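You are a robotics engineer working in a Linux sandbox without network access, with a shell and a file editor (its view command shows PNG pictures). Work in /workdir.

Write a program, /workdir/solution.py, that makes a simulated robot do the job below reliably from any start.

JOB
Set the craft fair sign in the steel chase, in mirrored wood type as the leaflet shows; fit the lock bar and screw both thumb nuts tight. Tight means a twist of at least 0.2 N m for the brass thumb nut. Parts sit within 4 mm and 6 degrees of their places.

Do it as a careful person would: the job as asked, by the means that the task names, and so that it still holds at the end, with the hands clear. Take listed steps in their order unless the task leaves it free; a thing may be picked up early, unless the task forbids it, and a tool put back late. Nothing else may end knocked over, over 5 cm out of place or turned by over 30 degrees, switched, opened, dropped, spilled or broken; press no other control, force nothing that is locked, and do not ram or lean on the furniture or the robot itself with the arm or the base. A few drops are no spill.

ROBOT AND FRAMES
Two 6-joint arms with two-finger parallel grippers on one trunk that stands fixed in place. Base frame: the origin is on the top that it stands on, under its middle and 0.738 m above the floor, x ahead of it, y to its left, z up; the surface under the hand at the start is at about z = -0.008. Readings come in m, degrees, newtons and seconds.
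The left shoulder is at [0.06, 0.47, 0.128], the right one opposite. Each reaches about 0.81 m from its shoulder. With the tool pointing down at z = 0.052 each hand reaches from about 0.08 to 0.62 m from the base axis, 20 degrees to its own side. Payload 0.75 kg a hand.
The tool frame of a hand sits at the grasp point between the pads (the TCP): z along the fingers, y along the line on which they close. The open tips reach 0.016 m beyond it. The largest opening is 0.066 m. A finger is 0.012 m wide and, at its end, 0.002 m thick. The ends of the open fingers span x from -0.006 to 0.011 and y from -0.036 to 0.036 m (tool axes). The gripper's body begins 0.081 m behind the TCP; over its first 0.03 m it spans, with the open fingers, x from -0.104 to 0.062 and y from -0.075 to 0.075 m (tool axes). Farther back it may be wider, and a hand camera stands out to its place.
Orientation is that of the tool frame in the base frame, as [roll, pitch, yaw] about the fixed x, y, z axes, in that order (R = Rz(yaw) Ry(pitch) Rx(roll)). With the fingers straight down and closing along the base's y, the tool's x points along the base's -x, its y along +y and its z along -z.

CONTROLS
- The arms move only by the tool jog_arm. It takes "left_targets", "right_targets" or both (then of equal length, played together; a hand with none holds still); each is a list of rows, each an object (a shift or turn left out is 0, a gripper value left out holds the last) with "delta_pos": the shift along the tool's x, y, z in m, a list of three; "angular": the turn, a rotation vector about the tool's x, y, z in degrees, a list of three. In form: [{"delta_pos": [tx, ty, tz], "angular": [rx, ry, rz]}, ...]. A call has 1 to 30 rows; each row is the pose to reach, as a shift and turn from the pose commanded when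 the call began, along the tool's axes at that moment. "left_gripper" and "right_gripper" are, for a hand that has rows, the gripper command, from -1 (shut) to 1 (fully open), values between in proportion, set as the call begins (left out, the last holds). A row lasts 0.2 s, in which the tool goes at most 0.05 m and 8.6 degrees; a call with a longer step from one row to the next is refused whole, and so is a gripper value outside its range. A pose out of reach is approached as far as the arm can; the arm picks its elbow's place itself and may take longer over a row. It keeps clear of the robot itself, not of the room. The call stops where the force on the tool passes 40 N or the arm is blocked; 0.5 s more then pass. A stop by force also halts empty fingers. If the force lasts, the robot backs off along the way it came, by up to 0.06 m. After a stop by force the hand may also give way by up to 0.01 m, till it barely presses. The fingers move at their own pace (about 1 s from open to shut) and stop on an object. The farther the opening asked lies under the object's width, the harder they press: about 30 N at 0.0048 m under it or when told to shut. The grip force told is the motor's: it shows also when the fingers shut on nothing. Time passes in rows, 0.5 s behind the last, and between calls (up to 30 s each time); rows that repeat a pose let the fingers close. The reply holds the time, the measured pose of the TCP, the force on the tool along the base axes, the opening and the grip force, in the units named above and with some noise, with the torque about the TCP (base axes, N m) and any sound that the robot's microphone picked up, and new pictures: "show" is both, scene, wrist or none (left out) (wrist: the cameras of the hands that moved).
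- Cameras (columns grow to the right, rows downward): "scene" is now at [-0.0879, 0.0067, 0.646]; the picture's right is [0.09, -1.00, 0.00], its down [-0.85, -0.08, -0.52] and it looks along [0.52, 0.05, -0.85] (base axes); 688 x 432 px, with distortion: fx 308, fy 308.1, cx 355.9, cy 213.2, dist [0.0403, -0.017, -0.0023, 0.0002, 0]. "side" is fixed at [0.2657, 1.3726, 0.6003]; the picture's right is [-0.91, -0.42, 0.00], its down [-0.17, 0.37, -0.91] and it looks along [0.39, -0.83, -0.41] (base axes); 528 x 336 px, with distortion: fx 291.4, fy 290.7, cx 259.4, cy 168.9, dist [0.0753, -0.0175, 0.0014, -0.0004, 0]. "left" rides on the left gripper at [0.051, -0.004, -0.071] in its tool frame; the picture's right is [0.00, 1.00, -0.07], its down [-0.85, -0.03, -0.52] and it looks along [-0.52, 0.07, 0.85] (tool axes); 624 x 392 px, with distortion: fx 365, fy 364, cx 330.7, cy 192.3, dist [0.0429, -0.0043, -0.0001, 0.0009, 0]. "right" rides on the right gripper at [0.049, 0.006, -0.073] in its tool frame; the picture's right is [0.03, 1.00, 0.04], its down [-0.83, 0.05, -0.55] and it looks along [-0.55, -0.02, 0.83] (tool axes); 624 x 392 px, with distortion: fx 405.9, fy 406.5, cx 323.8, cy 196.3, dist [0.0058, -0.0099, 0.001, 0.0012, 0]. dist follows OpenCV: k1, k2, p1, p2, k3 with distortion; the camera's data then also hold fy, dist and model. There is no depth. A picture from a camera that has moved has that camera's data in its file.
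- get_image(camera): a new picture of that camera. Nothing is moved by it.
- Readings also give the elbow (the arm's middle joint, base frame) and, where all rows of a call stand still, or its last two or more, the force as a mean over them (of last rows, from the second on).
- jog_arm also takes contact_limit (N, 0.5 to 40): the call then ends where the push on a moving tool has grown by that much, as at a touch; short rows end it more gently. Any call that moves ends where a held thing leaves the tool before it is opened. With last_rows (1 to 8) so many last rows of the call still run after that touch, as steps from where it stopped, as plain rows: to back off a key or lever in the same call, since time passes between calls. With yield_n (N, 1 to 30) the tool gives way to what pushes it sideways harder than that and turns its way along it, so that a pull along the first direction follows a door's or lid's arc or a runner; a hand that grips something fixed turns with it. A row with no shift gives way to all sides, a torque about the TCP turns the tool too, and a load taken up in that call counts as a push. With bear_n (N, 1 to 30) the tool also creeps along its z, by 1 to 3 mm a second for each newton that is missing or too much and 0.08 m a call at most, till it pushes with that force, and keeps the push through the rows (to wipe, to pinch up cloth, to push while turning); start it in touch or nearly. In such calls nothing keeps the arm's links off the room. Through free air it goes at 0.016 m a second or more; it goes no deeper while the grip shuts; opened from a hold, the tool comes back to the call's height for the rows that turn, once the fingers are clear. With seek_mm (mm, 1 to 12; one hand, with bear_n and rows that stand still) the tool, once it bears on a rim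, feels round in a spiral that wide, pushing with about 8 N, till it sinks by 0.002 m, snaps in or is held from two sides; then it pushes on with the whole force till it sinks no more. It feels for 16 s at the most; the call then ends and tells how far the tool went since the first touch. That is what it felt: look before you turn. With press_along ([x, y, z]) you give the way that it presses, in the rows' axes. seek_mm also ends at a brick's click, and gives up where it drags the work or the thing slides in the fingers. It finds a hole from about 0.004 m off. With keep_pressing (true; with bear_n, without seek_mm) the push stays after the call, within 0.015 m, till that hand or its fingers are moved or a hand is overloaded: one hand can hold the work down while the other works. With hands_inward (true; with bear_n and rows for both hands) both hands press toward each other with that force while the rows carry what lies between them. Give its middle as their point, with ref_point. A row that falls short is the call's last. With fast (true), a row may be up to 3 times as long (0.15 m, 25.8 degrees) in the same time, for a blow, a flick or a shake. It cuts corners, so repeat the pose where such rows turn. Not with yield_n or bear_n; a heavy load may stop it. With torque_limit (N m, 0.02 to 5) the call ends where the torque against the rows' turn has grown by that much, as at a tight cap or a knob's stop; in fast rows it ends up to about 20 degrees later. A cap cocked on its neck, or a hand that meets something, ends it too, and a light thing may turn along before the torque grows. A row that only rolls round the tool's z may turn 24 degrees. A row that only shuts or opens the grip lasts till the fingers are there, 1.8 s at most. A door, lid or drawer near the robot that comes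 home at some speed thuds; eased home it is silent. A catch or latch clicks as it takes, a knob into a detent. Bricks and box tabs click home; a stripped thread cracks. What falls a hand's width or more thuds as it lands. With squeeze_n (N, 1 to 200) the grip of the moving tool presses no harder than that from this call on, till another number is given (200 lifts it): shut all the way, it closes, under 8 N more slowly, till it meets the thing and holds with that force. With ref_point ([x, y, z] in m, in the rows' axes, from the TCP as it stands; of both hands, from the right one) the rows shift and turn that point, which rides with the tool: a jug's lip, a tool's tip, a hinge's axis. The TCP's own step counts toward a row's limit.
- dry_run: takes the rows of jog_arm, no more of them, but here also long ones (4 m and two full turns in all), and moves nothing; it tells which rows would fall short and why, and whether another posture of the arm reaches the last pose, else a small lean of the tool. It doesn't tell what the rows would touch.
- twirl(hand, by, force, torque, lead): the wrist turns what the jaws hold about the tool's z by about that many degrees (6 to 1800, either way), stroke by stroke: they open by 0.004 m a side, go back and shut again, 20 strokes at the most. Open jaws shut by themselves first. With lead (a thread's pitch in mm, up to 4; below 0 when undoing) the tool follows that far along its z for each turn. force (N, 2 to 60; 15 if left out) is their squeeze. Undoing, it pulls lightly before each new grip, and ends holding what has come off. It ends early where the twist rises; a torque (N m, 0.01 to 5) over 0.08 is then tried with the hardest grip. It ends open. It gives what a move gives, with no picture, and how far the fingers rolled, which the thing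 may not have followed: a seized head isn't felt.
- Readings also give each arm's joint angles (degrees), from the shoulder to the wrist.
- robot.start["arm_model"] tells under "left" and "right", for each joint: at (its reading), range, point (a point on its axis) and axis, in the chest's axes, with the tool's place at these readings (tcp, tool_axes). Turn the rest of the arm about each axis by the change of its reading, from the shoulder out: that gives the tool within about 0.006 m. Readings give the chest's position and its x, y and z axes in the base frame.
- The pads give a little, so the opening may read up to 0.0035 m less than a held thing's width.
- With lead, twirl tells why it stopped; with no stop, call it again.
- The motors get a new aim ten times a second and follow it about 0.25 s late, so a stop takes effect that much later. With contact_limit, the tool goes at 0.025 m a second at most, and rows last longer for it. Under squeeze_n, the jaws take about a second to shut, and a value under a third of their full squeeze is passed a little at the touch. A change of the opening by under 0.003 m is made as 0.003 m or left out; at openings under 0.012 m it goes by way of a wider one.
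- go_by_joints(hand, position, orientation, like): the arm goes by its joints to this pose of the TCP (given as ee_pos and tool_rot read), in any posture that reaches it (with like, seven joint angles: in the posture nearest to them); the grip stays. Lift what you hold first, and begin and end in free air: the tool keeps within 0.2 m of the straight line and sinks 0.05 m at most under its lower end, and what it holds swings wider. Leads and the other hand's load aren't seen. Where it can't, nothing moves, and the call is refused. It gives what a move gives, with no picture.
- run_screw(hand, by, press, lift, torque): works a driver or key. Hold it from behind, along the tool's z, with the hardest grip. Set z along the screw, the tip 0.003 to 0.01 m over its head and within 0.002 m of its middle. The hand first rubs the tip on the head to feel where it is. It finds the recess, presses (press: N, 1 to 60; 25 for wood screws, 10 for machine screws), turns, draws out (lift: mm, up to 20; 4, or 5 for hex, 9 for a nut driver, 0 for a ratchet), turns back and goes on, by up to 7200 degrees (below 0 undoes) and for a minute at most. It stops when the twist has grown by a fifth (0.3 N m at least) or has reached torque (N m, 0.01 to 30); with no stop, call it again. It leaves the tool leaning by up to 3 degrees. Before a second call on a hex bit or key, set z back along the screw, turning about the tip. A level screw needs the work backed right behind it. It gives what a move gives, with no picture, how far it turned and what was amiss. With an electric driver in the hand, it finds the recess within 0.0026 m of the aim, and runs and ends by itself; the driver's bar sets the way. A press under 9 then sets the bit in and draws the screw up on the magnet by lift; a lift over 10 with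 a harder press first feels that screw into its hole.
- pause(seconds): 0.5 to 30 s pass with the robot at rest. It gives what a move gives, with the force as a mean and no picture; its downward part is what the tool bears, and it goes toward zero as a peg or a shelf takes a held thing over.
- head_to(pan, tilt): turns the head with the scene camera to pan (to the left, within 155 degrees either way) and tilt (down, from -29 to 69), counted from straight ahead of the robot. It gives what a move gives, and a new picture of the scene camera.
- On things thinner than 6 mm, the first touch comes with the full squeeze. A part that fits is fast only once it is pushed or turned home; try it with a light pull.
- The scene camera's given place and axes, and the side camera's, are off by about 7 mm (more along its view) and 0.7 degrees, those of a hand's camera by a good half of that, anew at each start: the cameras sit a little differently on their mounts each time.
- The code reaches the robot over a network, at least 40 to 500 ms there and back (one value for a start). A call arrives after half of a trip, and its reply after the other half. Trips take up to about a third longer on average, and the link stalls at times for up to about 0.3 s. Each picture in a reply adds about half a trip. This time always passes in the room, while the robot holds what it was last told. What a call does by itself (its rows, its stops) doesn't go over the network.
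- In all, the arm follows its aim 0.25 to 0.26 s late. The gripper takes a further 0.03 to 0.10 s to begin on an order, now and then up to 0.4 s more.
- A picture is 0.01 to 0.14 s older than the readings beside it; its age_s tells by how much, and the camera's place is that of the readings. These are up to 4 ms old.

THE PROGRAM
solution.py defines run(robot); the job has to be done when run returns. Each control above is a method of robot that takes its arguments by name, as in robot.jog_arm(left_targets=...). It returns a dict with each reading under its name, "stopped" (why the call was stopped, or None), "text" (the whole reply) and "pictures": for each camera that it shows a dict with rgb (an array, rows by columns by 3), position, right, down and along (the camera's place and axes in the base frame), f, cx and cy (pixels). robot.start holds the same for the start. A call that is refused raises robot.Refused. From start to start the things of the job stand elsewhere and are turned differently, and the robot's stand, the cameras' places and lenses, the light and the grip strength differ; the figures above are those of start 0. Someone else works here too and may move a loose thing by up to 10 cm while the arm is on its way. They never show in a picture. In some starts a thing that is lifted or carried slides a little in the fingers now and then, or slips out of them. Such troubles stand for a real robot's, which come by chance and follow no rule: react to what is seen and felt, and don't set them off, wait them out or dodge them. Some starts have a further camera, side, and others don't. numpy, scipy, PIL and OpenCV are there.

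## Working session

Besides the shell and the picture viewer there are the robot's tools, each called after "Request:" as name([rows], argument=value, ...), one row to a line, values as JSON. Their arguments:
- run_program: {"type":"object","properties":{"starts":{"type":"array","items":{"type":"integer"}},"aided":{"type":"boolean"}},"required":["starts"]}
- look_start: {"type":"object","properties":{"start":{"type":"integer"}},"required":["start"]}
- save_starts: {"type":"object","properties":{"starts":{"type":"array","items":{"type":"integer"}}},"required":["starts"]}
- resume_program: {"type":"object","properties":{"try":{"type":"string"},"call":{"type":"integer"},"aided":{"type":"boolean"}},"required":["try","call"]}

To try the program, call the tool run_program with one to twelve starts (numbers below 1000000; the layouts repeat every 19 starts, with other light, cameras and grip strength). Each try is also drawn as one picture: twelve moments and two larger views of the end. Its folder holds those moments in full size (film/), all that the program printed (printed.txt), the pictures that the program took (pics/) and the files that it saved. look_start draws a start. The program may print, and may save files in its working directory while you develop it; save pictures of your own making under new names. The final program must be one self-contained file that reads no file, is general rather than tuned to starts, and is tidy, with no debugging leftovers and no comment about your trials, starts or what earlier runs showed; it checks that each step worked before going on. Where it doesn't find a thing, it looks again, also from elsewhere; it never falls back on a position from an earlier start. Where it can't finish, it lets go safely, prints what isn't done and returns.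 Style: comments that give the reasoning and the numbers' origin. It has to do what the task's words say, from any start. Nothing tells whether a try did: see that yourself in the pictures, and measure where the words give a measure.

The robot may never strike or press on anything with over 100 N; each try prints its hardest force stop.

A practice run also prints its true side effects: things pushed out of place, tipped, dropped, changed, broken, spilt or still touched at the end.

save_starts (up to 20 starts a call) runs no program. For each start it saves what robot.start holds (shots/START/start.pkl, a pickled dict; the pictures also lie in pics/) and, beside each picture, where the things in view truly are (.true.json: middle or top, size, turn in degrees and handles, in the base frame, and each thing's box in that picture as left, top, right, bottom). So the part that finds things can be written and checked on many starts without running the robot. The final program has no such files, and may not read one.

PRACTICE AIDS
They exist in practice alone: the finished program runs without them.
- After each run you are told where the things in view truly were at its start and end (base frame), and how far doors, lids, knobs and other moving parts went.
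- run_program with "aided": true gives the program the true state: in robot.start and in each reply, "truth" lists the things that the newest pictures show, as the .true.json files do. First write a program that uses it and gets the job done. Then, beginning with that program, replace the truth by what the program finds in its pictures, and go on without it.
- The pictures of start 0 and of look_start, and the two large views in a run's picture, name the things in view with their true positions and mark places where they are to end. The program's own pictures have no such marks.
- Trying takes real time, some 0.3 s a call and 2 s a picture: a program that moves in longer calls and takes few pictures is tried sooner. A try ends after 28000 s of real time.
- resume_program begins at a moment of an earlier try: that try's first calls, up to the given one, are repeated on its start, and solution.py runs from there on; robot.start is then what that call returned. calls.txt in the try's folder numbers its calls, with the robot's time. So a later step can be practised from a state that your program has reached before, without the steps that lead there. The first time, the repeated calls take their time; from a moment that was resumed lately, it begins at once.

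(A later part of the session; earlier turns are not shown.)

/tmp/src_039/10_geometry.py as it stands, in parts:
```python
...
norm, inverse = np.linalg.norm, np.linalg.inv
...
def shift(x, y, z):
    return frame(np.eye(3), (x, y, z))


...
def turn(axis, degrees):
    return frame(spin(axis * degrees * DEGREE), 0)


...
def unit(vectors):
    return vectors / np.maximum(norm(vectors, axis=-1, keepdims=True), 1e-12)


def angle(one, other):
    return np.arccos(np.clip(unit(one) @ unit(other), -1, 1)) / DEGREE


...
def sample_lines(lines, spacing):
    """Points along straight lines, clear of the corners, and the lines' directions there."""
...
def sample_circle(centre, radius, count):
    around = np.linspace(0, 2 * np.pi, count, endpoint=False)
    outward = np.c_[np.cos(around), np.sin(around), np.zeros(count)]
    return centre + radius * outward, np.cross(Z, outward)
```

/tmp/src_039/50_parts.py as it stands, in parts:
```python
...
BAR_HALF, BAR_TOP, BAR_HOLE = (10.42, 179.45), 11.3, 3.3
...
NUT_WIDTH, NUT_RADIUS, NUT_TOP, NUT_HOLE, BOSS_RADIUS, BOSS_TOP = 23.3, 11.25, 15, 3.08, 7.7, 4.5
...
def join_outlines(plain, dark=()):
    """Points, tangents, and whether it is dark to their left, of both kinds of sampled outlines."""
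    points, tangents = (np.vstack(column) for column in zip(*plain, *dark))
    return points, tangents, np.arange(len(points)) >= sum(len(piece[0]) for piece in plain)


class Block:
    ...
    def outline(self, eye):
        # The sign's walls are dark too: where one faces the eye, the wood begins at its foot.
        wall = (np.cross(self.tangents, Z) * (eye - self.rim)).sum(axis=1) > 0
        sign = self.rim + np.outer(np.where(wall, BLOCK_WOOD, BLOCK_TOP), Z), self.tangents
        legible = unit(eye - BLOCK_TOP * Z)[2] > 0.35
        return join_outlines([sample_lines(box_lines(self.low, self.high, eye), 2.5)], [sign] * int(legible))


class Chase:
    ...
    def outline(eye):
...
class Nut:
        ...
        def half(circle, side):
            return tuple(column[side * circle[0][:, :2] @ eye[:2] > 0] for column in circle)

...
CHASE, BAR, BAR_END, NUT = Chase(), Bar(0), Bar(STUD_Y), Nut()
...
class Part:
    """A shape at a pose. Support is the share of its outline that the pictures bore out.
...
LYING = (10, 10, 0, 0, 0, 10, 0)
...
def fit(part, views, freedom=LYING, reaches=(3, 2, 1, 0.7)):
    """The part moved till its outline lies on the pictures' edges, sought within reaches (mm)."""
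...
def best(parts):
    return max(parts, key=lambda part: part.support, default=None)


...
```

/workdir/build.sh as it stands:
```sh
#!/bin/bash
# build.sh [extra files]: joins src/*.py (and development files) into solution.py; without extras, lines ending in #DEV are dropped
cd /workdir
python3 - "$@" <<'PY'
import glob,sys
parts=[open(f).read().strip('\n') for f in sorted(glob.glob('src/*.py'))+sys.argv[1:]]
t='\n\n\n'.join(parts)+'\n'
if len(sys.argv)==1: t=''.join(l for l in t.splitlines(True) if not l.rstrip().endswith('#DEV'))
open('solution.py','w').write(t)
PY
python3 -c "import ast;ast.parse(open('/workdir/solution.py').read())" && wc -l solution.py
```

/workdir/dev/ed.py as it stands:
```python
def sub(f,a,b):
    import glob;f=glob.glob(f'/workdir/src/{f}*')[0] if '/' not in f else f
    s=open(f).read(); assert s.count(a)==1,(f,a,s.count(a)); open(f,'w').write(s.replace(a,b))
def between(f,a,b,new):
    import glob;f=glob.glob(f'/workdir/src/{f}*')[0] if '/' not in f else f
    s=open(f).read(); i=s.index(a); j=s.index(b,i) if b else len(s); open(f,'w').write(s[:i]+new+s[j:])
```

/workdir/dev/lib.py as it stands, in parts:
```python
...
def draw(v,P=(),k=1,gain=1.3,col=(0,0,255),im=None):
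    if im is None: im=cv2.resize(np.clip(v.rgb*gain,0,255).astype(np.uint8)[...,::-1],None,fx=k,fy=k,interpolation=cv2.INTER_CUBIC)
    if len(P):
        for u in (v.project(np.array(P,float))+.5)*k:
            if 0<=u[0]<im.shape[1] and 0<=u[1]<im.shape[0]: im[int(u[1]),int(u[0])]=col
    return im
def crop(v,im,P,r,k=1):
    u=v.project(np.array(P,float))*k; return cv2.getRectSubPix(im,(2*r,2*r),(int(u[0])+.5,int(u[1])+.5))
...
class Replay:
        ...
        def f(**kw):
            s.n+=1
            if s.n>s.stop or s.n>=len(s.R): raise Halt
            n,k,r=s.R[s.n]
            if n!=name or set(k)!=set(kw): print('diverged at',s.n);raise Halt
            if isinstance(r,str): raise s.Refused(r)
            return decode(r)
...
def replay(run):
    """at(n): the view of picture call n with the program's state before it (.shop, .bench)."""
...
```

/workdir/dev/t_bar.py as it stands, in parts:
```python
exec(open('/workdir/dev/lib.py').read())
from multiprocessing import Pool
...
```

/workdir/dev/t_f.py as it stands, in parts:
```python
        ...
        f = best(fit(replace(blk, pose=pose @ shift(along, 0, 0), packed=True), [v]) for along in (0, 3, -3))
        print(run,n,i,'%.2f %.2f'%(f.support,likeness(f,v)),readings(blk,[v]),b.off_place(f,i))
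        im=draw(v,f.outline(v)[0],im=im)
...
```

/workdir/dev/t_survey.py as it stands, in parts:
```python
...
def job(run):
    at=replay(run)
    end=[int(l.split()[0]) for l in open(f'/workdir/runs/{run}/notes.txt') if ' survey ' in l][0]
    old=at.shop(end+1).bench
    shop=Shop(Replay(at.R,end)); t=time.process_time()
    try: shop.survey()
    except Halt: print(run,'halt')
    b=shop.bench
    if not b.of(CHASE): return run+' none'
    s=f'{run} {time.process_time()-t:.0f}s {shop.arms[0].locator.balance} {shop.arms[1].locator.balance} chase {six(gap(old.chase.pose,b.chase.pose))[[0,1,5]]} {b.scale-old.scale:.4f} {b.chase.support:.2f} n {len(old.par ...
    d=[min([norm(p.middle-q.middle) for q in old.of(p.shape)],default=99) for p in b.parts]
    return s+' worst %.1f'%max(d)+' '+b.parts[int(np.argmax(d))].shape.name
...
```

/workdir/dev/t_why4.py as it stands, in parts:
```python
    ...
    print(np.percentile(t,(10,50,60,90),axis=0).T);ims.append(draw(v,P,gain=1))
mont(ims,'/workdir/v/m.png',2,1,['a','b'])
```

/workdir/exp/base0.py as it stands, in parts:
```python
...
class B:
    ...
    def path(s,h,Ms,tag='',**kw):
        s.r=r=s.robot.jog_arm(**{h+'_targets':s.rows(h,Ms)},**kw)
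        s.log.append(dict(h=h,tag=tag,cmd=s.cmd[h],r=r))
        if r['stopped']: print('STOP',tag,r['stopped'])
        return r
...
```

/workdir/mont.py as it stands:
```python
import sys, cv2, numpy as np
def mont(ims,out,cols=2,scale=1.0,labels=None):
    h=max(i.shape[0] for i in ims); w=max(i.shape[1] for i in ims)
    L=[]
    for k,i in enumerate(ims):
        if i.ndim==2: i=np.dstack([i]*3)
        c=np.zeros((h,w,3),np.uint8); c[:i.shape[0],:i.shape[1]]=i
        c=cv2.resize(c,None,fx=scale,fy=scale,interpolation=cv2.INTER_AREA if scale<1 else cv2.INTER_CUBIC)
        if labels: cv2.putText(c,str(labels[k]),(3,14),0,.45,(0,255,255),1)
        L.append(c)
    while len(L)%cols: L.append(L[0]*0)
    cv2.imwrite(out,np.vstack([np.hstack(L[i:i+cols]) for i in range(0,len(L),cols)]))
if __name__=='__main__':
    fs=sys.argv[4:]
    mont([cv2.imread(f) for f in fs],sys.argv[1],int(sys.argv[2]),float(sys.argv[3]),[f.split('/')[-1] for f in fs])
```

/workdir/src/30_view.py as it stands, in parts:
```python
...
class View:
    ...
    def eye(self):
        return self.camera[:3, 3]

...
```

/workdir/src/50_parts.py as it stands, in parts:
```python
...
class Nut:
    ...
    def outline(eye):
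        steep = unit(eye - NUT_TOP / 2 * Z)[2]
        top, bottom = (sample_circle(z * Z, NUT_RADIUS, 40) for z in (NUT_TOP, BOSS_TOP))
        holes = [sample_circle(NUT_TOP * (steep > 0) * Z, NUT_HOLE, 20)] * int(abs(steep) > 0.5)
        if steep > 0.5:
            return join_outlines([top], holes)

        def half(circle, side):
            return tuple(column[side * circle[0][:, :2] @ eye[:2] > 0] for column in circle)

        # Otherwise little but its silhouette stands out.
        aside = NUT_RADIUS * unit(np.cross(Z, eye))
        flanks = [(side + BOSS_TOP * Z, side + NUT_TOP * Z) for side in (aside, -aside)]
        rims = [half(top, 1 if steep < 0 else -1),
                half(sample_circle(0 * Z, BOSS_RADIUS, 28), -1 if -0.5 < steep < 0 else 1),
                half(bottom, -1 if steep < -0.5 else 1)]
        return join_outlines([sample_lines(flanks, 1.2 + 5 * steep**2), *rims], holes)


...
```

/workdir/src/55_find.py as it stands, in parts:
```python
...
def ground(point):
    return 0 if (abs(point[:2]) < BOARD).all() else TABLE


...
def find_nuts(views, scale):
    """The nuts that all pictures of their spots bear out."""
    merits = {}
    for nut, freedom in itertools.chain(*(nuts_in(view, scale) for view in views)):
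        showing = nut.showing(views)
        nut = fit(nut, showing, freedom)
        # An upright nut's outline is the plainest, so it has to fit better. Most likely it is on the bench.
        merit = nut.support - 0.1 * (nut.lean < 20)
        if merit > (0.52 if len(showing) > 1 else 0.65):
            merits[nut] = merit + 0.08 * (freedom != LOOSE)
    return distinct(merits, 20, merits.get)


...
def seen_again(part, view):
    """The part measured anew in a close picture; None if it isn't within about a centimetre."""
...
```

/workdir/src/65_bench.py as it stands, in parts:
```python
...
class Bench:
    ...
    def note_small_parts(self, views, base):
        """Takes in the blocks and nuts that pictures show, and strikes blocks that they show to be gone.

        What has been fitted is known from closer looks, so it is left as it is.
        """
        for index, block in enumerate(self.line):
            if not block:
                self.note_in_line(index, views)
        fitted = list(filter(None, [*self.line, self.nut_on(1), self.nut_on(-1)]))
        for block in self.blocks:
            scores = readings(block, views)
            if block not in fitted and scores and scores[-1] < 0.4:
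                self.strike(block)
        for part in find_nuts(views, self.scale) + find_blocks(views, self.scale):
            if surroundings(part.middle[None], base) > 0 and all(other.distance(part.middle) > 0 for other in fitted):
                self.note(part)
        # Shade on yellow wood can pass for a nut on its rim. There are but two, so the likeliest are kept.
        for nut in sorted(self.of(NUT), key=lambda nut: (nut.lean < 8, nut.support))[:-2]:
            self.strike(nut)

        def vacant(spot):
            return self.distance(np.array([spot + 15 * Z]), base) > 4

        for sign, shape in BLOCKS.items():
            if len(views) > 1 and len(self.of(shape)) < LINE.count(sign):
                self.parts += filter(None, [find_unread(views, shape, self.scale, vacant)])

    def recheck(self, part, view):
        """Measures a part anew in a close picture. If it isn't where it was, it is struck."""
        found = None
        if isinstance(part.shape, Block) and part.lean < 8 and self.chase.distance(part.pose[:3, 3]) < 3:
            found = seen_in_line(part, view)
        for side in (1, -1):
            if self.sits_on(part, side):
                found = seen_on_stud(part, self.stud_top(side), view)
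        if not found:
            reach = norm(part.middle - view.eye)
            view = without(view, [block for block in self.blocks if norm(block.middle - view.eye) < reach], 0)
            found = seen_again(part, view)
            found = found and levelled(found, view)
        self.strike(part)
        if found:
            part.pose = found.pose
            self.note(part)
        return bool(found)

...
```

```bash
cd /workdir && cat > dev/t_flip.py <<'E'
exec(open('/workdir/dev/lib.py').read())
NOTES=False
at=replay('041_start211001');print([n for n in at.calls if 578<n<685])
ims=[];lab=[]
for n,P in ((584,(104,-47,8)),(586,(104,-47,8)),(596,(-125,-104,8)),(601,(-125,-104,8)),(623,(-125,-149,8)),(625,(-125,-149,8)),(628,(-125,-149,8)),(653,(-125,-149,8))):
    n=min(at.calls,key=lambda k:abs(k-n));v=at(n);sc=v.bench.scale
    for lie in (np.eye(4),shift(0,0,15*sc)@turn(X,180)):
        g=Part(NUT,shift(P[0],P[1],0)@lie,sc);f=fit(g,[v],LYING,(4,3,2,1,.7))
        im=draw(v,f.outline(v)[0],3);ims.append(crop(v,im,f.middle,150,3));lab.append(f'{n} {f.lean:.0f} {f.support:.2f}')
mont(ims,'/workdir/v/m.png',4,1,lab)
E
python3 dev/t_flip.py
```

```text
[580, 582, 584, 586, 592, 596, 601, 608, 617, 619, 621, 623, 625, 628, 634, 643, 645, 647, 649, 651, 654, 664, 666, 668, 670, 672, 675, 681]
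```

View /workdir/v/m.png

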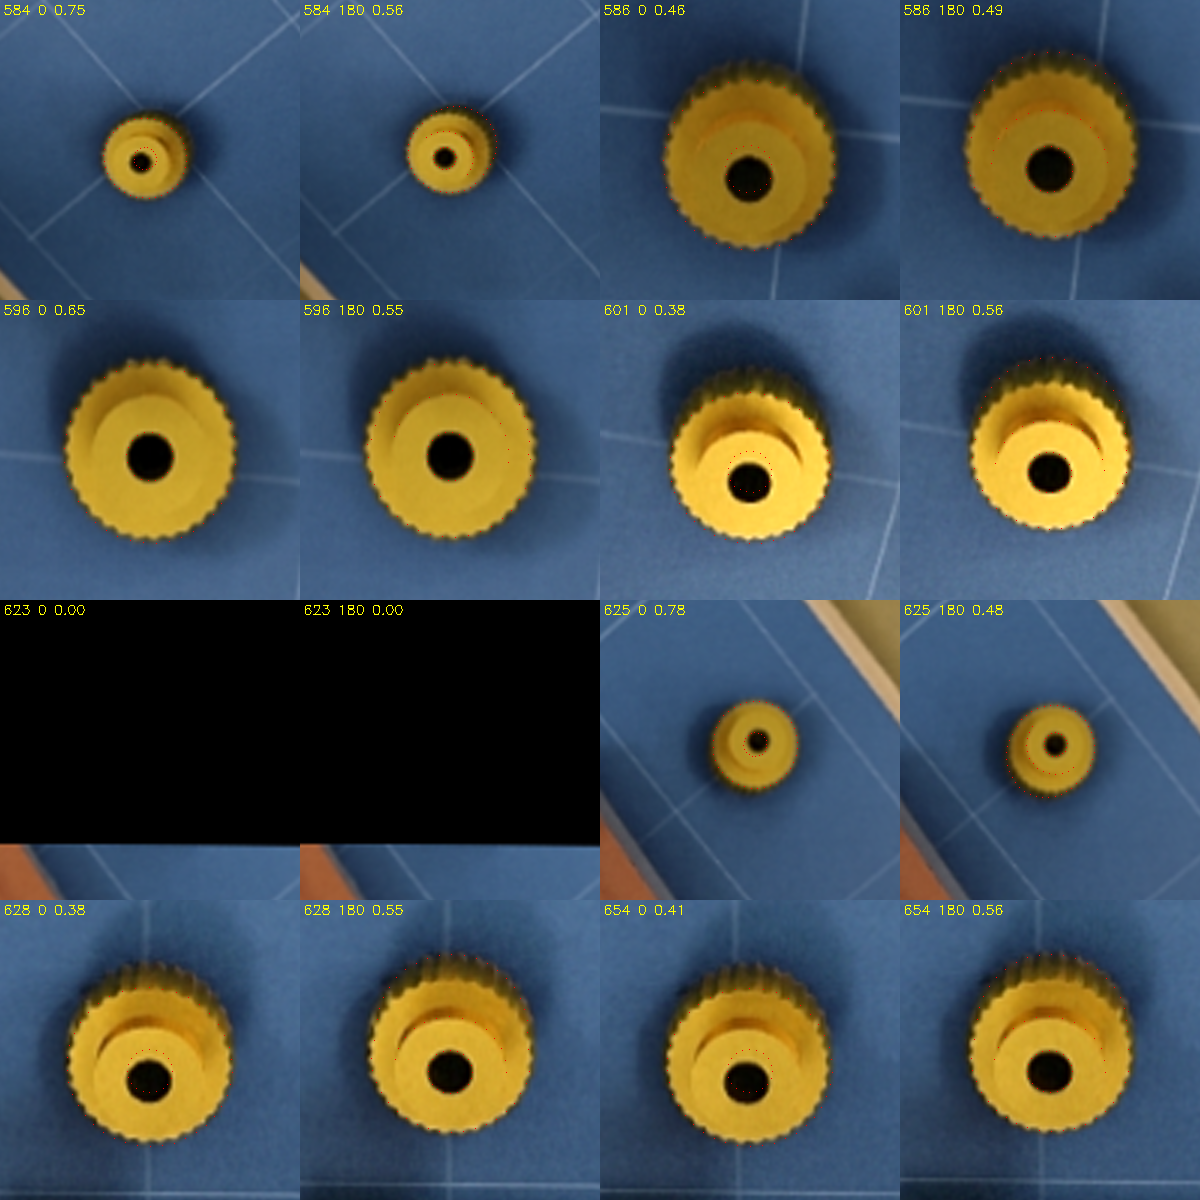

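```bash
cd /workdir && python3 - <<'E'
exec(open('dev/ed.py').read())
sub('50','''        holes = [sample_circle(NUT_TOP * (steep > 0) * Z, NUT_HOLE, 20)] * int(abs(steep) > 0.5)
        if steep > 0.5:
            return join_outlines([top], holes)
''','''        if abs(steep) > 0.5:
            # The boss hardly shows against the brass round it, but it lifts the hole's mouth.
            return join_outlines([top if steep > 0 else bottom], [sample_circle(NUT_TOP * (steep > 0) * Z, NUT_HOLE, 20)])
''')
sub('50','''        rims = [half(top, 1 if steep < 0 else -1),
                half(sample_circle(0 * Z, BOSS_RADIUS, 28), -1 if -0.5 < steep < 0 else 1),
                half(bottom, -1 if steep < -0.5 else 1)]
        return join_outlines([sample_lines(flanks, 1.2 + 5 * steep**2), *rims], holes)
''','''        rims = [half(top, -np.sign(steep)), half(sample_circle(0 * Z, BOSS_RADIUS, 28), np.sign(steep)), half(bottom, 1)]
        return join_outlines([sample_lines(flanks, 1.2 + 5 * steep**2), *rims])
''')
E
cat > dev/t_flip.py <<'E'
exec(open('/workdir/dev/lib.py').read())
import re
NOTES=False
def both(v,P,sc,z=0):
    out=[]
    for lie in (np.eye(4),shift(0,0,15*sc)@turn(X,180)):
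        out.append(best(fit(Part(NUT,shift(P[0]+a,P[1]+b,z)@lie,sc),[v],LYING) for a,b in ((0,0),(2,0),(-2,0),(0,2),(0,-2))))
    return out
at=replay('041_start211001')
for n,P in ((584,(104,-47,8)),(586,(104,-47,8)),(596,(-125,-104,8)),(601,(-125,-104,8)),(625,(-125,-149,8)),(628,(-125,-149,8)),(651,(-125,-149,8)),(654,(-125,-149,8)),(672,(-123,-166,8)),(675,(-123,-166,8))):
    v=at(n);a,b=both(v,P,v.bench.scale);print('flipped',n,'%.2f %.2f'%(a.support,b.support),round(angle(v.eye-a.middle,Z)),round(norm(v.eye-a.middle)))
for d in sorted(glob.glob('runs/04[01]_*'))[::2]:
    run=os.path.basename(d)
    if run=='041_start211001': continue
    at=replay(run)
    for l in open(d+'/notes.txt'):
        m=re.match(r'(\d+) move thumb nut \[(.*?)\] (\d+)',l)
        if m:
            n=next(k for k in at.calls if k>int(m[1]));P=np.array(m[2].split(),float);v=at(n);a,b=both(v,P,v.bench.scale,ground(P))
            print(run,n,m[3],'%.2f %.2f'%(a.support,b.support),round(angle(v.eye-a.middle,Z)),round(norm(v.eye-a.middle)))
E
python3 dev/t_flip.py
```

```text
flipped 584 0.75 0.64 20 300
flipped 586 0.46 0.60 17 148
flipped 596 0.65 0.63 5 149
flipped 601 0.39 0.66 23 145
flipped 625 0.78 0.65 14 294
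flipped 628 0.38 0.64 21 143
flipped 651 0.78 0.64 15 293
flipped 654 0.44 0.63 22 144
flipped 672 0.77 0.65 15 297
flipped 675 0.45 0.66 22 144
040_start38000 325 0 0.92 0.28 24 145
040_start38000 435 0 0.89 0.33 21 152
040_start47003 380 0 0.88 0.32 20 163
040_start47003 523 0 0.96 0.41 33 150
040_start47003 535 0 0.98 0.35 22 150
040_start47008 276 0 0.96 0.34 32 146
040_start47008 289 0 0.96 0.30 21 146
040_start47008 440 0 0.95 0.29 7 142
040_start47008 456 0 0.90 0.31 21 151
040_start47011 273 0 0.93 0.29 20 147
040_start47011 415 0 0.92 0.27 21 147
040_start47014 329 0 0.93 0.30 23 149
040_start47014 452 0 0.92 0.33 33 154
040_start47014 464 0 0.94 0.33 21 154
040_start47017 314 0 0.91 0.27 24 142
040_start47017 420 0 0.89 0.26 32 146
040_start47017 432 0 0.92 0.27 21 146
041_start211003 297 0 0.97 0.30 22 148
041_start211003 441 0 0.95 0.30 31 149
041_start211003 453 0 0.95 0.31 20 148
041_start211005 338 0 0.88 0.29 20 159
041_start211005 491 0 0.96 0.32 34 145
041_start211005 504 0 0.86 0.27 21 154
041_start211007 412 0 0.98 0.34 22 148
041_start211007 524 0 0.86 0.27 34 149
041_start211007 536 0 0.93 0.27 22 149
041_start211007 560 1 0.21 0.24 20 154
041_start211009 346 0 0.87 0.29 20 149
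041_start211009 470 0 0.90 0.28 19 147
041_start211011 411 0 0.97 0.29 21 140
041_start211011 524 0 0.98 0.32 34 153
041_start211011 537 0 0.98 0.29 22 151
```

```bash
cd /workdir && cat src/10_geometry.py; grep -n "sample_circle" src/*
```

```text
# ------------------------------------------------------------------------------------------------
# Geometry
# ------------------------------------------------------------------------------------------------

X, Y, Z = np.eye(3)
DEGREE = np.pi / 180
norm, inverse = np.linalg.norm, np.linalg.inv


def frame(axes, origin):
    pose = np.eye(4)
    pose[:3, :3], pose[:3, 3] = axes, origin
    return pose


def shift(x, y, z):
    return frame(np.eye(3), (x, y, z))


def spin(vector):
    return cv2.Rodrigues(np.array(vector, float))[0]


def turn(axis, degrees):
    return frame(spin(axis * degrees * DEGREE), 0)


def carry(pose, points):
    """Points given in a pose's own axes, in the frame that the pose is given in."""
    return np.asarray(points, float) @ pose[:3, :3].T + pose[:3, 3]


def moved(pose, offset):
    return frame(pose[:3, :3], pose[:3, 3] + offset)


def nudge(pose, step):
    """A step is a shift and a turn (radians) about the pose's own origin, in the parent's axes."""
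    return frame(spin(step[3:6]) @ pose[:3, :3], pose[:3, 3] + step[:3])


def gap(start, end):
    """The step from one pose to another."""
    rotation = Rotation.from_matrix(end[:3, :3] @ start[:3, :3].T)
    return np.r_[end[:3, 3] - start[:3, 3], rotation.as_rotvec()]


def apart(one, other):
    """The distance and the angle, in degrees, between two poses."""
    step = gap(one, other)
    return norm(step[:3]), norm(step[3:]) / DEGREE


def unit(vectors):
    return vectors / np.maximum(norm(vectors, axis=-1, keepdims=True), 1e-12)


def angle(one, other):
    return np.arccos(np.clip(unit(one) @ unit(other), -1, 1)) / DEGREE


def aligned(pose, direction, wanted):
    """The pose turned the shortest way about its origin so that a direction becomes another."""
    return nudge(pose, np.r_[0, 0, 0, unit(np.cross(direction, wanted)) * angle(direction, wanted) * DEGREE])


def box_distance(points, low, high):
    """How far points lie outside a box; negative inside."""
    beyond = np.maximum(low - points, points - high)
    return norm(np.maximum(beyond, 0), axis=-1) + np.minimum(beyond.max(axis=-1), 0)


def lattice(low, high, spacing):
    """Points that fill a box, its faces and corners included."""
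    steps = [np.linspace(a, b, int(np.ceil((b - a) / spacing)) + 1) for a, b in zip(low, high)]
    return np.array(list(itertools.product(*steps)))


def sample_lines(lines, spacing):
    """Points along straight lines, clear of the corners, and the lines' directions there."""
    points, tangents = [], []
    for start, end in np.array(lines, float):
        count = max(1, int(norm(end - start) / spacing))
        points.append(np.linspace(start, end, count + 2)[1:-1])
        tangents.append(np.tile(unit(end - start), (count, 1)))
    return np.vstack(points), np.vstack(tangents)


def sample_circle(centre, radius, count):
    around = np.linspace(0, 2 * np.pi, count, endpoint=False)
    outward = np.c_[np.cos(around), np.sin(around), np.zeros(count)]
    return centre + radius * outward, np.cross(Z, outward)
src/10_geometry.py:89:def sample_circle(centre, radius, count):
src/50_parts.py:137:        holes = [sample_circle(mouth, BAR_HOLE, 24) for mouth in mouths if abs(unit(eye - mouth)[2]) > 0.4]
src/50_parts.py:150:        top, bottom = (sample_circle(z * Z, NUT_RADIUS, 40) for z in (NUT_TOP, BOSS_TOP))
src/50_parts.py:153:            return join_outlines([top if steep > 0 else bottom], [sample_circle(NUT_TOP * (steep > 0) * Z, NUT_HOLE, 20)])
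src/50_parts.py:161:        rims = [half(top, -np.sign(steep)), half(sample_circle(0 * Z, BOSS_RADIUS, 28), np.sign(steep)), half(bottom, 1)]
```

```bash
cd /workdir && python3 - <<'E'
exec(open('dev/ed.py').read())
sub('10','''def sample_circle(centre, radius, count):
''','''def sample_circle(centre, radius, count, sense=1):
    """Points round a circle and its tangents, anticlockwise as seen from above (sense 1) or below (-1)."""
''')
sub('10','np.cross(Z, outward)','np.cross(sense * Z, outward)')
sub('50','''        holes = [sample_circle(mouth, BAR_HOLE, 24) for mouth in mouths if abs(unit(eye - mouth)[2]) > 0.4]
''','''        holes = [sample_circle(mouth, BAR_HOLE, 24, np.sign(eye[2]))
                 for mouth in mouths if abs(unit(eye - mouth)[2]) > 0.4]
''')
between('50','''        steep = unit(eye - NUT_TOP / 2 * Z)[2]''','''        def half(circle''','''        steep = unit(eye - NUT_TOP / 2 * Z)[2]
        sense = np.sign(steep)
        top, bottom = (sample_circle(z * Z, NUT_RADIUS, 40) for z in (NUT_TOP, BOSS_TOP))
        if abs(steep) > 0.5:
            # Upside down, the boss hardly shows against the brass round it, but it lifts the hole's mouth.
            hole = sample_circle(NUT_TOP * (steep > 0) * Z, NUT_HOLE, 20, sense)
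            return join_outlines([top if steep > 0 else bottom], [hole])

''')
sub('50','''        rims = [half(top, -np.sign(steep)), half(sample_circle(0 * Z, BOSS_RADIUS, 28), np.sign(steep)), half(bottom, 1)]
''','''        rims = [half(top, -sense), half(sample_circle(0 * Z, BOSS_RADIUS, 28), sense), half(bottom, 1)]
''')
E
python3 dev/t_flip.py; sed -n '/^53[0-9] /,/^57[0-9] /p' runs/041_start211007/notes.txt | cut -c1-150
```

```text
flipped 584 0.75 0.91 20 300
flipped 586 0.46 0.92 17 148
flipped 596 0.65 0.94 5 149
flipped 601 0.39 0.97 23 145
flipped 625 0.78 0.91 14 294
flipped 628 0.38 0.96 21 143
flipped 651 0.78 0.91 15 293
flipped 654 0.44 0.95 22 144
flipped 672 0.77 0.91 15 297
flipped 675 0.45 0.97 22 144
040_start38000 325 0 0.92 0.36 24 145
040_start38000 435 0 0.89 0.33 21 152
040_start47003 380 0 0.88 0.41 20 163
040_start47003 523 0 0.96 0.45 33 150
040_start47003 535 0 0.98 0.39 22 150
040_start47008 276 0 0.96 0.37 32 146
040_start47008 289 0 0.96 0.36 21 146
040_start47008 440 0 0.95 0.59 7 142
040_start47008 456 0 0.90 0.37 21 151
040_start47011 273 0 0.93 0.40 20 147
040_start47011 415 0 0.92 0.37 21 147
040_start47014 329 0 0.93 0.39 23 149
040_start47014 452 0 0.92 0.41 33 154
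040_start47014 464 0 0.94 0.34 21 154
040_start47017 314 0 0.91 0.35 24 142
040_start47017 420 0 0.89 0.36 32 146
040_start47017 432 0 0.92 0.33 21 146
041_start211003 297 0 0.97 0.43 22 148
041_start211003 441 0 0.95 0.43 31 149
041_start211003 453 0 0.95 0.32 20 148
041_start211005 338 0 0.88 0.36 20 159
041_start211005 491 0 0.96 0.49 34 145
041_start211005 504 0 0.86 0.34 21 154
041_start211007 412 0 0.98 0.42 22 148
041_start211007 524 0 0.86 0.34 34 149
041_start211007 536 0 0.93 0.32 22 149
041_start211007 560 1 0.21 0.23 20 154
041_start211009 346 0 0.87 0.37 20 149
041_start211009 470 0 0.90 0.39 19 147
041_start211011 411 0 0.97 0.33 21 140
041_start211011 524 0 0.98 0.41 34 153
041_start211011 537 0 0.98 0.33 22 151
530   held [ 0.15  0.    0.34  0.14  0.31 -0.03] 0.96
534   placed True [-0.16 -1.16  0.   -0.    0.    0.  ]
534 move thumb nut [  51. -149.    7.] 0 right True [ -57. -184.   27.] tilt 0 0
538   down [-0.46 -0.64 -0.74]
539   shut -0.3 [-0.76 -1.24 -1.38] 33.2
541   > jog_arm stopped in row 21 (right hand): the held thing left the tool; the commanded pose is now the measured one
541   PUT AWAY [0.0]
551   whole chase [-0.02  0.03  0.03] 0.86
551 inspected [-0.15 -0.09  0.    0.01] [-0.21 -0.29  0.    0.01] [-0.56 -0.5   0.    0.07] [-0.82 -0.4   0.    0.09] [-0.27 -0.81  0.    0.05] [-0.16
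553 search [  2. -70.   0.]
555 search [ 60. -70.   0.]
557 search [ -28. -128.    0.]
557 move thumb nut [  -7. -159.   28.] 1 right True [ -57. -184.   27.] tilt 0 1
560   chase [-0.18 -0.07 -0.01] 0.98 51
562   down [ 0.32 -0.59 -0.6 ]
563   shut -1.2 [ 0.04 -0.79 -0.89] 33.2
567   held [-1.12  0.03 -1.    0.62 -0.09 -0.  ] 0.92
567   chase [0.17 0.09 0.  ] 0.86 70
569   held [-0.03  0.01  0.02 -0.03 -0.03  0.  ] 0.92
569   chase [ 0.11 -0.05  0.03] 0.87 48
573   over stud [ 0.15 -0.38  2.87]
```

```bash
cd /workdir && python3 - <<'E'
exec(open('dev/ed.py').read())
sub('55','''        # An upright nut's outline is the plainest, so it has to fit better. Most likely it is on the bench.
        merit = nut.support - 0.1 * (nut.lean < 20)
''','''        # On an end a nut's outline is the plainest, so it has to fit better. Most likely it is on the bench.
        merit = nut.support - 0.1 * (abs(nut.lean - 90) > 70)
''')
sub('65','key=lambda nut: (nut.lean < 8, nut.support)','key=lambda nut: (abs(nut.lean - 90) > 82, nut.support)')
sub('65','''            found = seen_again(part, view)
''','''            # A nut looks much the same either way up.
            lies = [part.pose, part.pose @ shift(0, 0, part.scale * NUT_TOP) @ turn(X, 180)][:1 + (part.shape is NUT)]
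            found = best(filter(None, (seen_again(replace(part, pose=lie), view) for lie in lies)))
''')
E
./build.sh dev/rec.py
```

```text
2724 solution.py
```

Request:
run_program(starts=[211001])

```text
start 211001: the program ran to its end; ended at 1835 s after 708 calls; force stops 0; side effects: none; picture: runs/042_start211001/film.png
truly, at the start (base frame, m): steel type chase middle [0.329, 0.096, 0.027], turned -93.0 degrees; letter r block middle [0.295, -0.231, 0.022], turned 12.0 degrees; letter i block middle [0.197, 0.501, 0.022], turned 80.0 degrees; letter a block middle [0.241, -0.319, 0.022], turned 53.0 degrees; letter f block middle [0.361, 0.499, 0.022], turned -91.0 degrees; flower block middle [0.348, -0.228, 0.022], turned 149.0 degrees; letter t block middle [0.189, 0.306, 0.022], turned -36.0 degrees; letter f block middle [0.314, 0.468, 0.022], turned 82.0 degrees; letter a block middle [0.251, 0.412, 0.022], turned -145.0 degrees; letter r block middle [0.163, -0.202, 0.012], turned -126.0 degrees; letter c block middle [0.378, -0.295, 0.022], turned 44.0 degrees; lock bar middle [0.226, 0.097, 0.017], turned 93.0 degrees; brass thumb nut middle [0.436, -0.073, 0.019], turned -91.0 degrees; brass thumb nut middle [0.463, 0.095, 0.019], turned 165.0 degrees; blue work board middle [0.361, 0.101, 0.005], turned -88.0 degrees; typesetting leaflet middle [0.654, 0.087, 0.132], turned -91.0 degrees
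truly, at the end (base frame, m): steel type chase middle [0.329, 0.096, 0.027], turned -93.0 degrees; letter r block middle [0.34, 0.206, 0.032], turned -93.0 degrees; letter i block middle [0.338, 0.186, 0.032], turned -93.0 degrees; letter a block middle [0.33, 0.041, 0.032], turned -93.0 degrees; letter f block middle [0.332, 0.065, 0.032], turned -93.0 degrees; flower block middle [0.334, 0.114, 0.032], turned 87.0 degrees; letter t block middle [0.333, 0.087, 0.032], turned -93.0 degrees; letter f block middle [0.336, 0.14, 0.032], turned -93.0 degrees; letter a block middle [0.337, 0.165, 0.032], turned -93.0 degrees; letter r block middle [0.329, 0.013, 0.032], turned -93.0 degrees; letter c block middle [0.327, -0.013, 0.032], turned -93.0 degrees; lock bar middle [0.305, 0.098, 0.026], turned 87.0 degrees; brass thumb nut middle [0.295, -0.065, 0.039], turned 45.0 degrees; brass thumb nut middle [0.314, 0.261, 0.039], turned 131.0 degrees; purple t-shirt middle [0.352, -0.464, 0.031], its own corners (two of the hem, then the upper outer ends) [[0.265, -0.475, 0.0], [0.339, -0.459, 0.0], [0.402, -0.561, 0.0], [0.291, -0.39, 0.0]], the middle of its top edge [0.441, -0.487, 0.001], 21% lying open; blue work board middle [0.361, 0.101, 0.005], turned -88.0 degrees
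The sign is set, the lock bar is on and both thumb nuts are tight.
```

```bash
cd /workdir && sed -n '/^384 /,$p' runs/042_start211001/notes.txt | grep -v "twist\|stroke\|  chase\|  nut \[" | cut -c1-150
```

```text
(no output)
```

```bash
cd /workdir && sed -n '/move thumb/,$p' runs/042_start211001/notes.txt | grep -v "twist\|stroke\|  chase\|  nut \[" | cut -c1-150
```

```text
388 move thumb nut [101. -10.   8.] 0 left True [-43. 161.  27.] tilt 0 0
394   down [ 0.28  0.71 -1.77]
395   shut -0.1 [ 0.82  1.09 -0.35] 22.1
398   held [ 0.69 -0.01 -2.08  0.21 -0.54  0.  ] 0.82
400   held [ 0.19 -0.04 -0.17  0.2   0.39  0.  ] 0.89
400   over stud [0.28 0.17 2.89]
401   on stud [ 0.01  0.15 -3.28]
402   held [ 0.02 -0.01  0.33 -0.04 -0.15 -0.  ] 0.90
405   placed True [  0.05   0.07   0.93  -0.02   0.12 -85.21]
477   > jog_arm stopped in row 30 (left hand): the torque grew by the amount asked; the commanded pose is now the measured one
541   whole chase [-0.6   0.01 -0.28] 0.87
541 inspected [-0.51 -0.01  0.    0.02] [-0.49 -0.12  0.    0.01] [-0.59 -0.3   0.    0.03] [-0.48 -0.2  -0.    0.02] [-0.5  -0.28 -0.    0.04] [-0.43
541 move thumb nut [  69. -176.    8.] 0 right True [ -71. -164.   27.] tilt 0 0
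547   down [-0.16 -0.44 -0.75]
548   shut -0.1 [-0.67 -0.84 -1.66] 21.5
551   held [-0.11 -0.01 -1.03 -0.24  0.29 -0.  ] 0.93
553   held [ 0.29  0.01 -0.31  0.05  0.36 -0.  ] 0.90
554   over stud [0.09 0.34 1.  ]
555   on stud [ 0.07  0.01 -3.37]
556   held [-0.03 -0.05  0.05  0.25  0.62 -0.  ] 0.89
559   placed True [ 0.02 -0.    1.13  0.11 -0.05 94.92]
631   > jog_arm stopped in row 27 (right hand): the torque grew by the amount asked; the commanded pose is now the measured one
707   whole chase [-0.04  0.31 -0.08] 0.62
707 inspected [-0.32  0.02  0.    0.1 ] [-0.29 -0.11  0.    0.22] [-0.43 -0.27  0.    0.01] [-0.36 -0.15  0.    0.1 ] [-0.41 -0.24 -0.    0.01] [-0.34
708 end: sim 1834.40 real 2204.77 cpu 119.67
```

Request:
resume_program(try="041_start211001", call=582)

```text
start 211001: the program ran to its end; ended at 2477 s after 374 calls; force stops 0; side effects: none; picture: runs/043_start211001/film.png
truly, at the start (base frame, m): steel type chase middle [0.329, 0.096, 0.027], turned -93.0 degrees; letter r block middle [0.295, -0.231, 0.022], turned 12.0 degrees; letter i block middle [0.197, 0.501, 0.022], turned 80.0 degrees; letter a block middle [0.241, -0.319, 0.022], turned 53.0 degrees; letter f block middle [0.361, 0.499, 0.022], turned -91.0 degrees; flower block middle [0.348, -0.228, 0.022], turned 149.0 degrees; letter t block middle [0.189, 0.306, 0.022], turned -36.0 degrees; letter f block middle [0.314, 0.468, 0.022], turned 82.0 degrees; letter a block middle [0.251, 0.412, 0.022], turned -145.0 degrees; letter r block middle [0.163, -0.202, 0.012], turned -126.0 degrees; letter c block middle [0.378, -0.295, 0.022], turned 44.0 degrees; lock bar middle [0.226, 0.097, 0.017], turned 93.0 degrees; brass thumb nut middle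 [0.436, -0.073, 0.019], turned -91.0 degrees; brass thumb nut middle [0.463, 0.095, 0.019], turned 165.0 degrees; blue work board middle [0.361, 0.101, 0.005], turned -88.0 degrees; typesetting leaflet middle [0.654, 0.087, 0.132], turned -91.0 degrees
truly, at the end (base frame, m): steel type chase middle [0.329, 0.097, 0.027], turned -93.0 degrees; letter r block middle [0.339, 0.206, 0.032], turned -93.0 degrees; letter i block middle [0.338, 0.186, 0.032], turned -93.0 degrees; letter a block middle [0.33, 0.041, 0.032], turned -93.0 degrees; letter f block middle [0.331, 0.066, 0.032], turned -93.0 degrees; flower block middle [0.334, 0.115, 0.032], turned 87.0 degrees; letter t block middle [0.332, 0.088, 0.032], turned -93.0 degrees; letter f block middle [0.335, 0.141, 0.032], turned -93.0 degrees; letter a block middle [0.337, 0.165, 0.032], turned -93.0 degrees; letter r block middle [0.328, 0.014, 0.032], turned -93.0 degrees; letter c block middle [0.327, -0.012, 0.032], turned -93.0 degrees; lock bar middle [0.305, 0.098, 0.026], turned 87.0 degrees; brass thumb nut middle [0.313, 0.261, 0.039], turned -143.0 degrees; brass thumb nut middle [0.295, -0.065, 0.039], turned -114.0 degrees; purple t-shirt middle [0.352, -0.464, 0.031], its own corners (two of the hem, then the upper outer ends) [[0.265, -0.475, 0.0], [0.339, -0.459, 0.0], [0.402, -0.561, 0.0], [0.291, -0.39, 0.0]], the middle of its top edge [0.441, -0.487, 0.001], 21% lying open; blue work board middle [0.361, 0.101, 0.005], turned -88.0 degrees
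The sign is set, the lock bar is on and both thumb nuts are tight.
```

```bash
cd /workdir && cat runs/043_start211001/notes.txt | grep -v "twist\|stroke\|  chase\|  nut \[" | cut -c1-150
```

```text
29 mount [ 3.5  -1.37 -3.8  -0.17  0.16 -0.5 ] 1.00 0.09
29 balance [1.06 1.   0.94]
42 mount [-4.96 -0.44  8.62 -0.02  0.2   0.02] 1.00 0.07
42 balance [1.02 1.   0.97]
42 survey 1.00 RIAF*TFARC 2 1
49   whole chase [ 0.15 -0.05 -0.06] 0.89
49 inspected [-0.53 -0.09  0.    0.02] [-0.56 -0.19  0.    0.03] [-0.6  -0.37  0.    0.04] [-0.6  -0.27  0.    0.01] [-0.61 -0.35 -0.    0.03] [-0.56 
51   bar colour -1.66 -0.01 1.00
58   bar felt -3 0.22 [-0.24 -0.6 ]
65   bar colour -1.05 0.01 1.00
72   bar felt -3 -0.15 [0.19 0.61]
85   > jog_arm stopped in row 3 (left hand): the torque grew by the amount asked; the commanded pose is now the measured one
149   whole chase [-0.07  0.04 -0.04] 0.63
149 inspected [-0.14 -0.09  0.    0.08] [-0.2  -0.18  0.    0.04] [-0.28 -0.37  0.    0.1 ] [-0.34 -0.27  0.    0.09] [-0.43 -0.33 -0.    0.14] [-0.41
155 move thumb nut [105. -47.   8.] 180 left False [-129.  -51.   14.] tilt 38 38
159   down [-0.24  0.15 -0.17]
160   shut -0.1 [-0.1  -0.38  0.01] 21.9
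163   held [ 0.09  0.17  0.34  0.14 -1.03 -0.12] 0.78
167   placed True [-2.81 -1.62 -3.07 10.16 -5.34  0.46]
174 move thumb nut [-128.  -46.   11.] 90 left False [-141.  -46.    3.] tilt 38 39
176 move thumb nut [-126.  -43.   11.] 90 left False [-124.  -87.    3.] tilt 38 39
178 move thumb nut [-128.  -46.   12.] 90 left False [-141.  -46.    3.] tilt 38 39
182   down [ 0.24  0.85 -0.1 ]
183   shut -0.1 [0.2  0.34 0.29] 22.0
186   held [-0.23 -0.12 -0.14  0.27 -0.81  0.35] 0.95
190   placed True [-0.77  0.39 -2.66 11.76 -6.89  0.  ]
190 move thumb nut [-142.  -46.    8.] 0 right True [ -71. -164.   27.] tilt 0 0
196   down [ 0.05 -0.1  -0.84]
197   shut -1.1 [-0.06 -0.3  -0.94] 22.1
200   held [ 0.16 -0.12 -0.83  0.46  0.12  0.  ] 0.88
202   held [ 0.43  0.04 -0.54 -0.1   0.25  0.  ] 0.87
207   over stud [-2.29 -0.62  2.15]
208   on stud [-0.06  0.26 -3.04]
209   held [-0.1   0.05  0.13 -0.37  0.41  0.01] 0.89
212   placed True [ 0.05 -0.13  0.91  0.17 -0.   35.19]
293   > jog_arm stopped in row 28 (right hand): the torque grew by the amount asked; the commanded pose is now the measured one
373   whole chase [ 0.01  0.21 -0.17] 0.76
373 inspected [-0.16 -0.06  0.    0.14] [-0.24 -0.16  0.    0.18] [-0.28 -0.32  0.    0.02] [-0.31 -0.26  0.    0.08] [-0.37 -0.34 -0.    0.04] [-0.36
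374 end: sim 2476.70 real 1295.58 cpu 39.19
```

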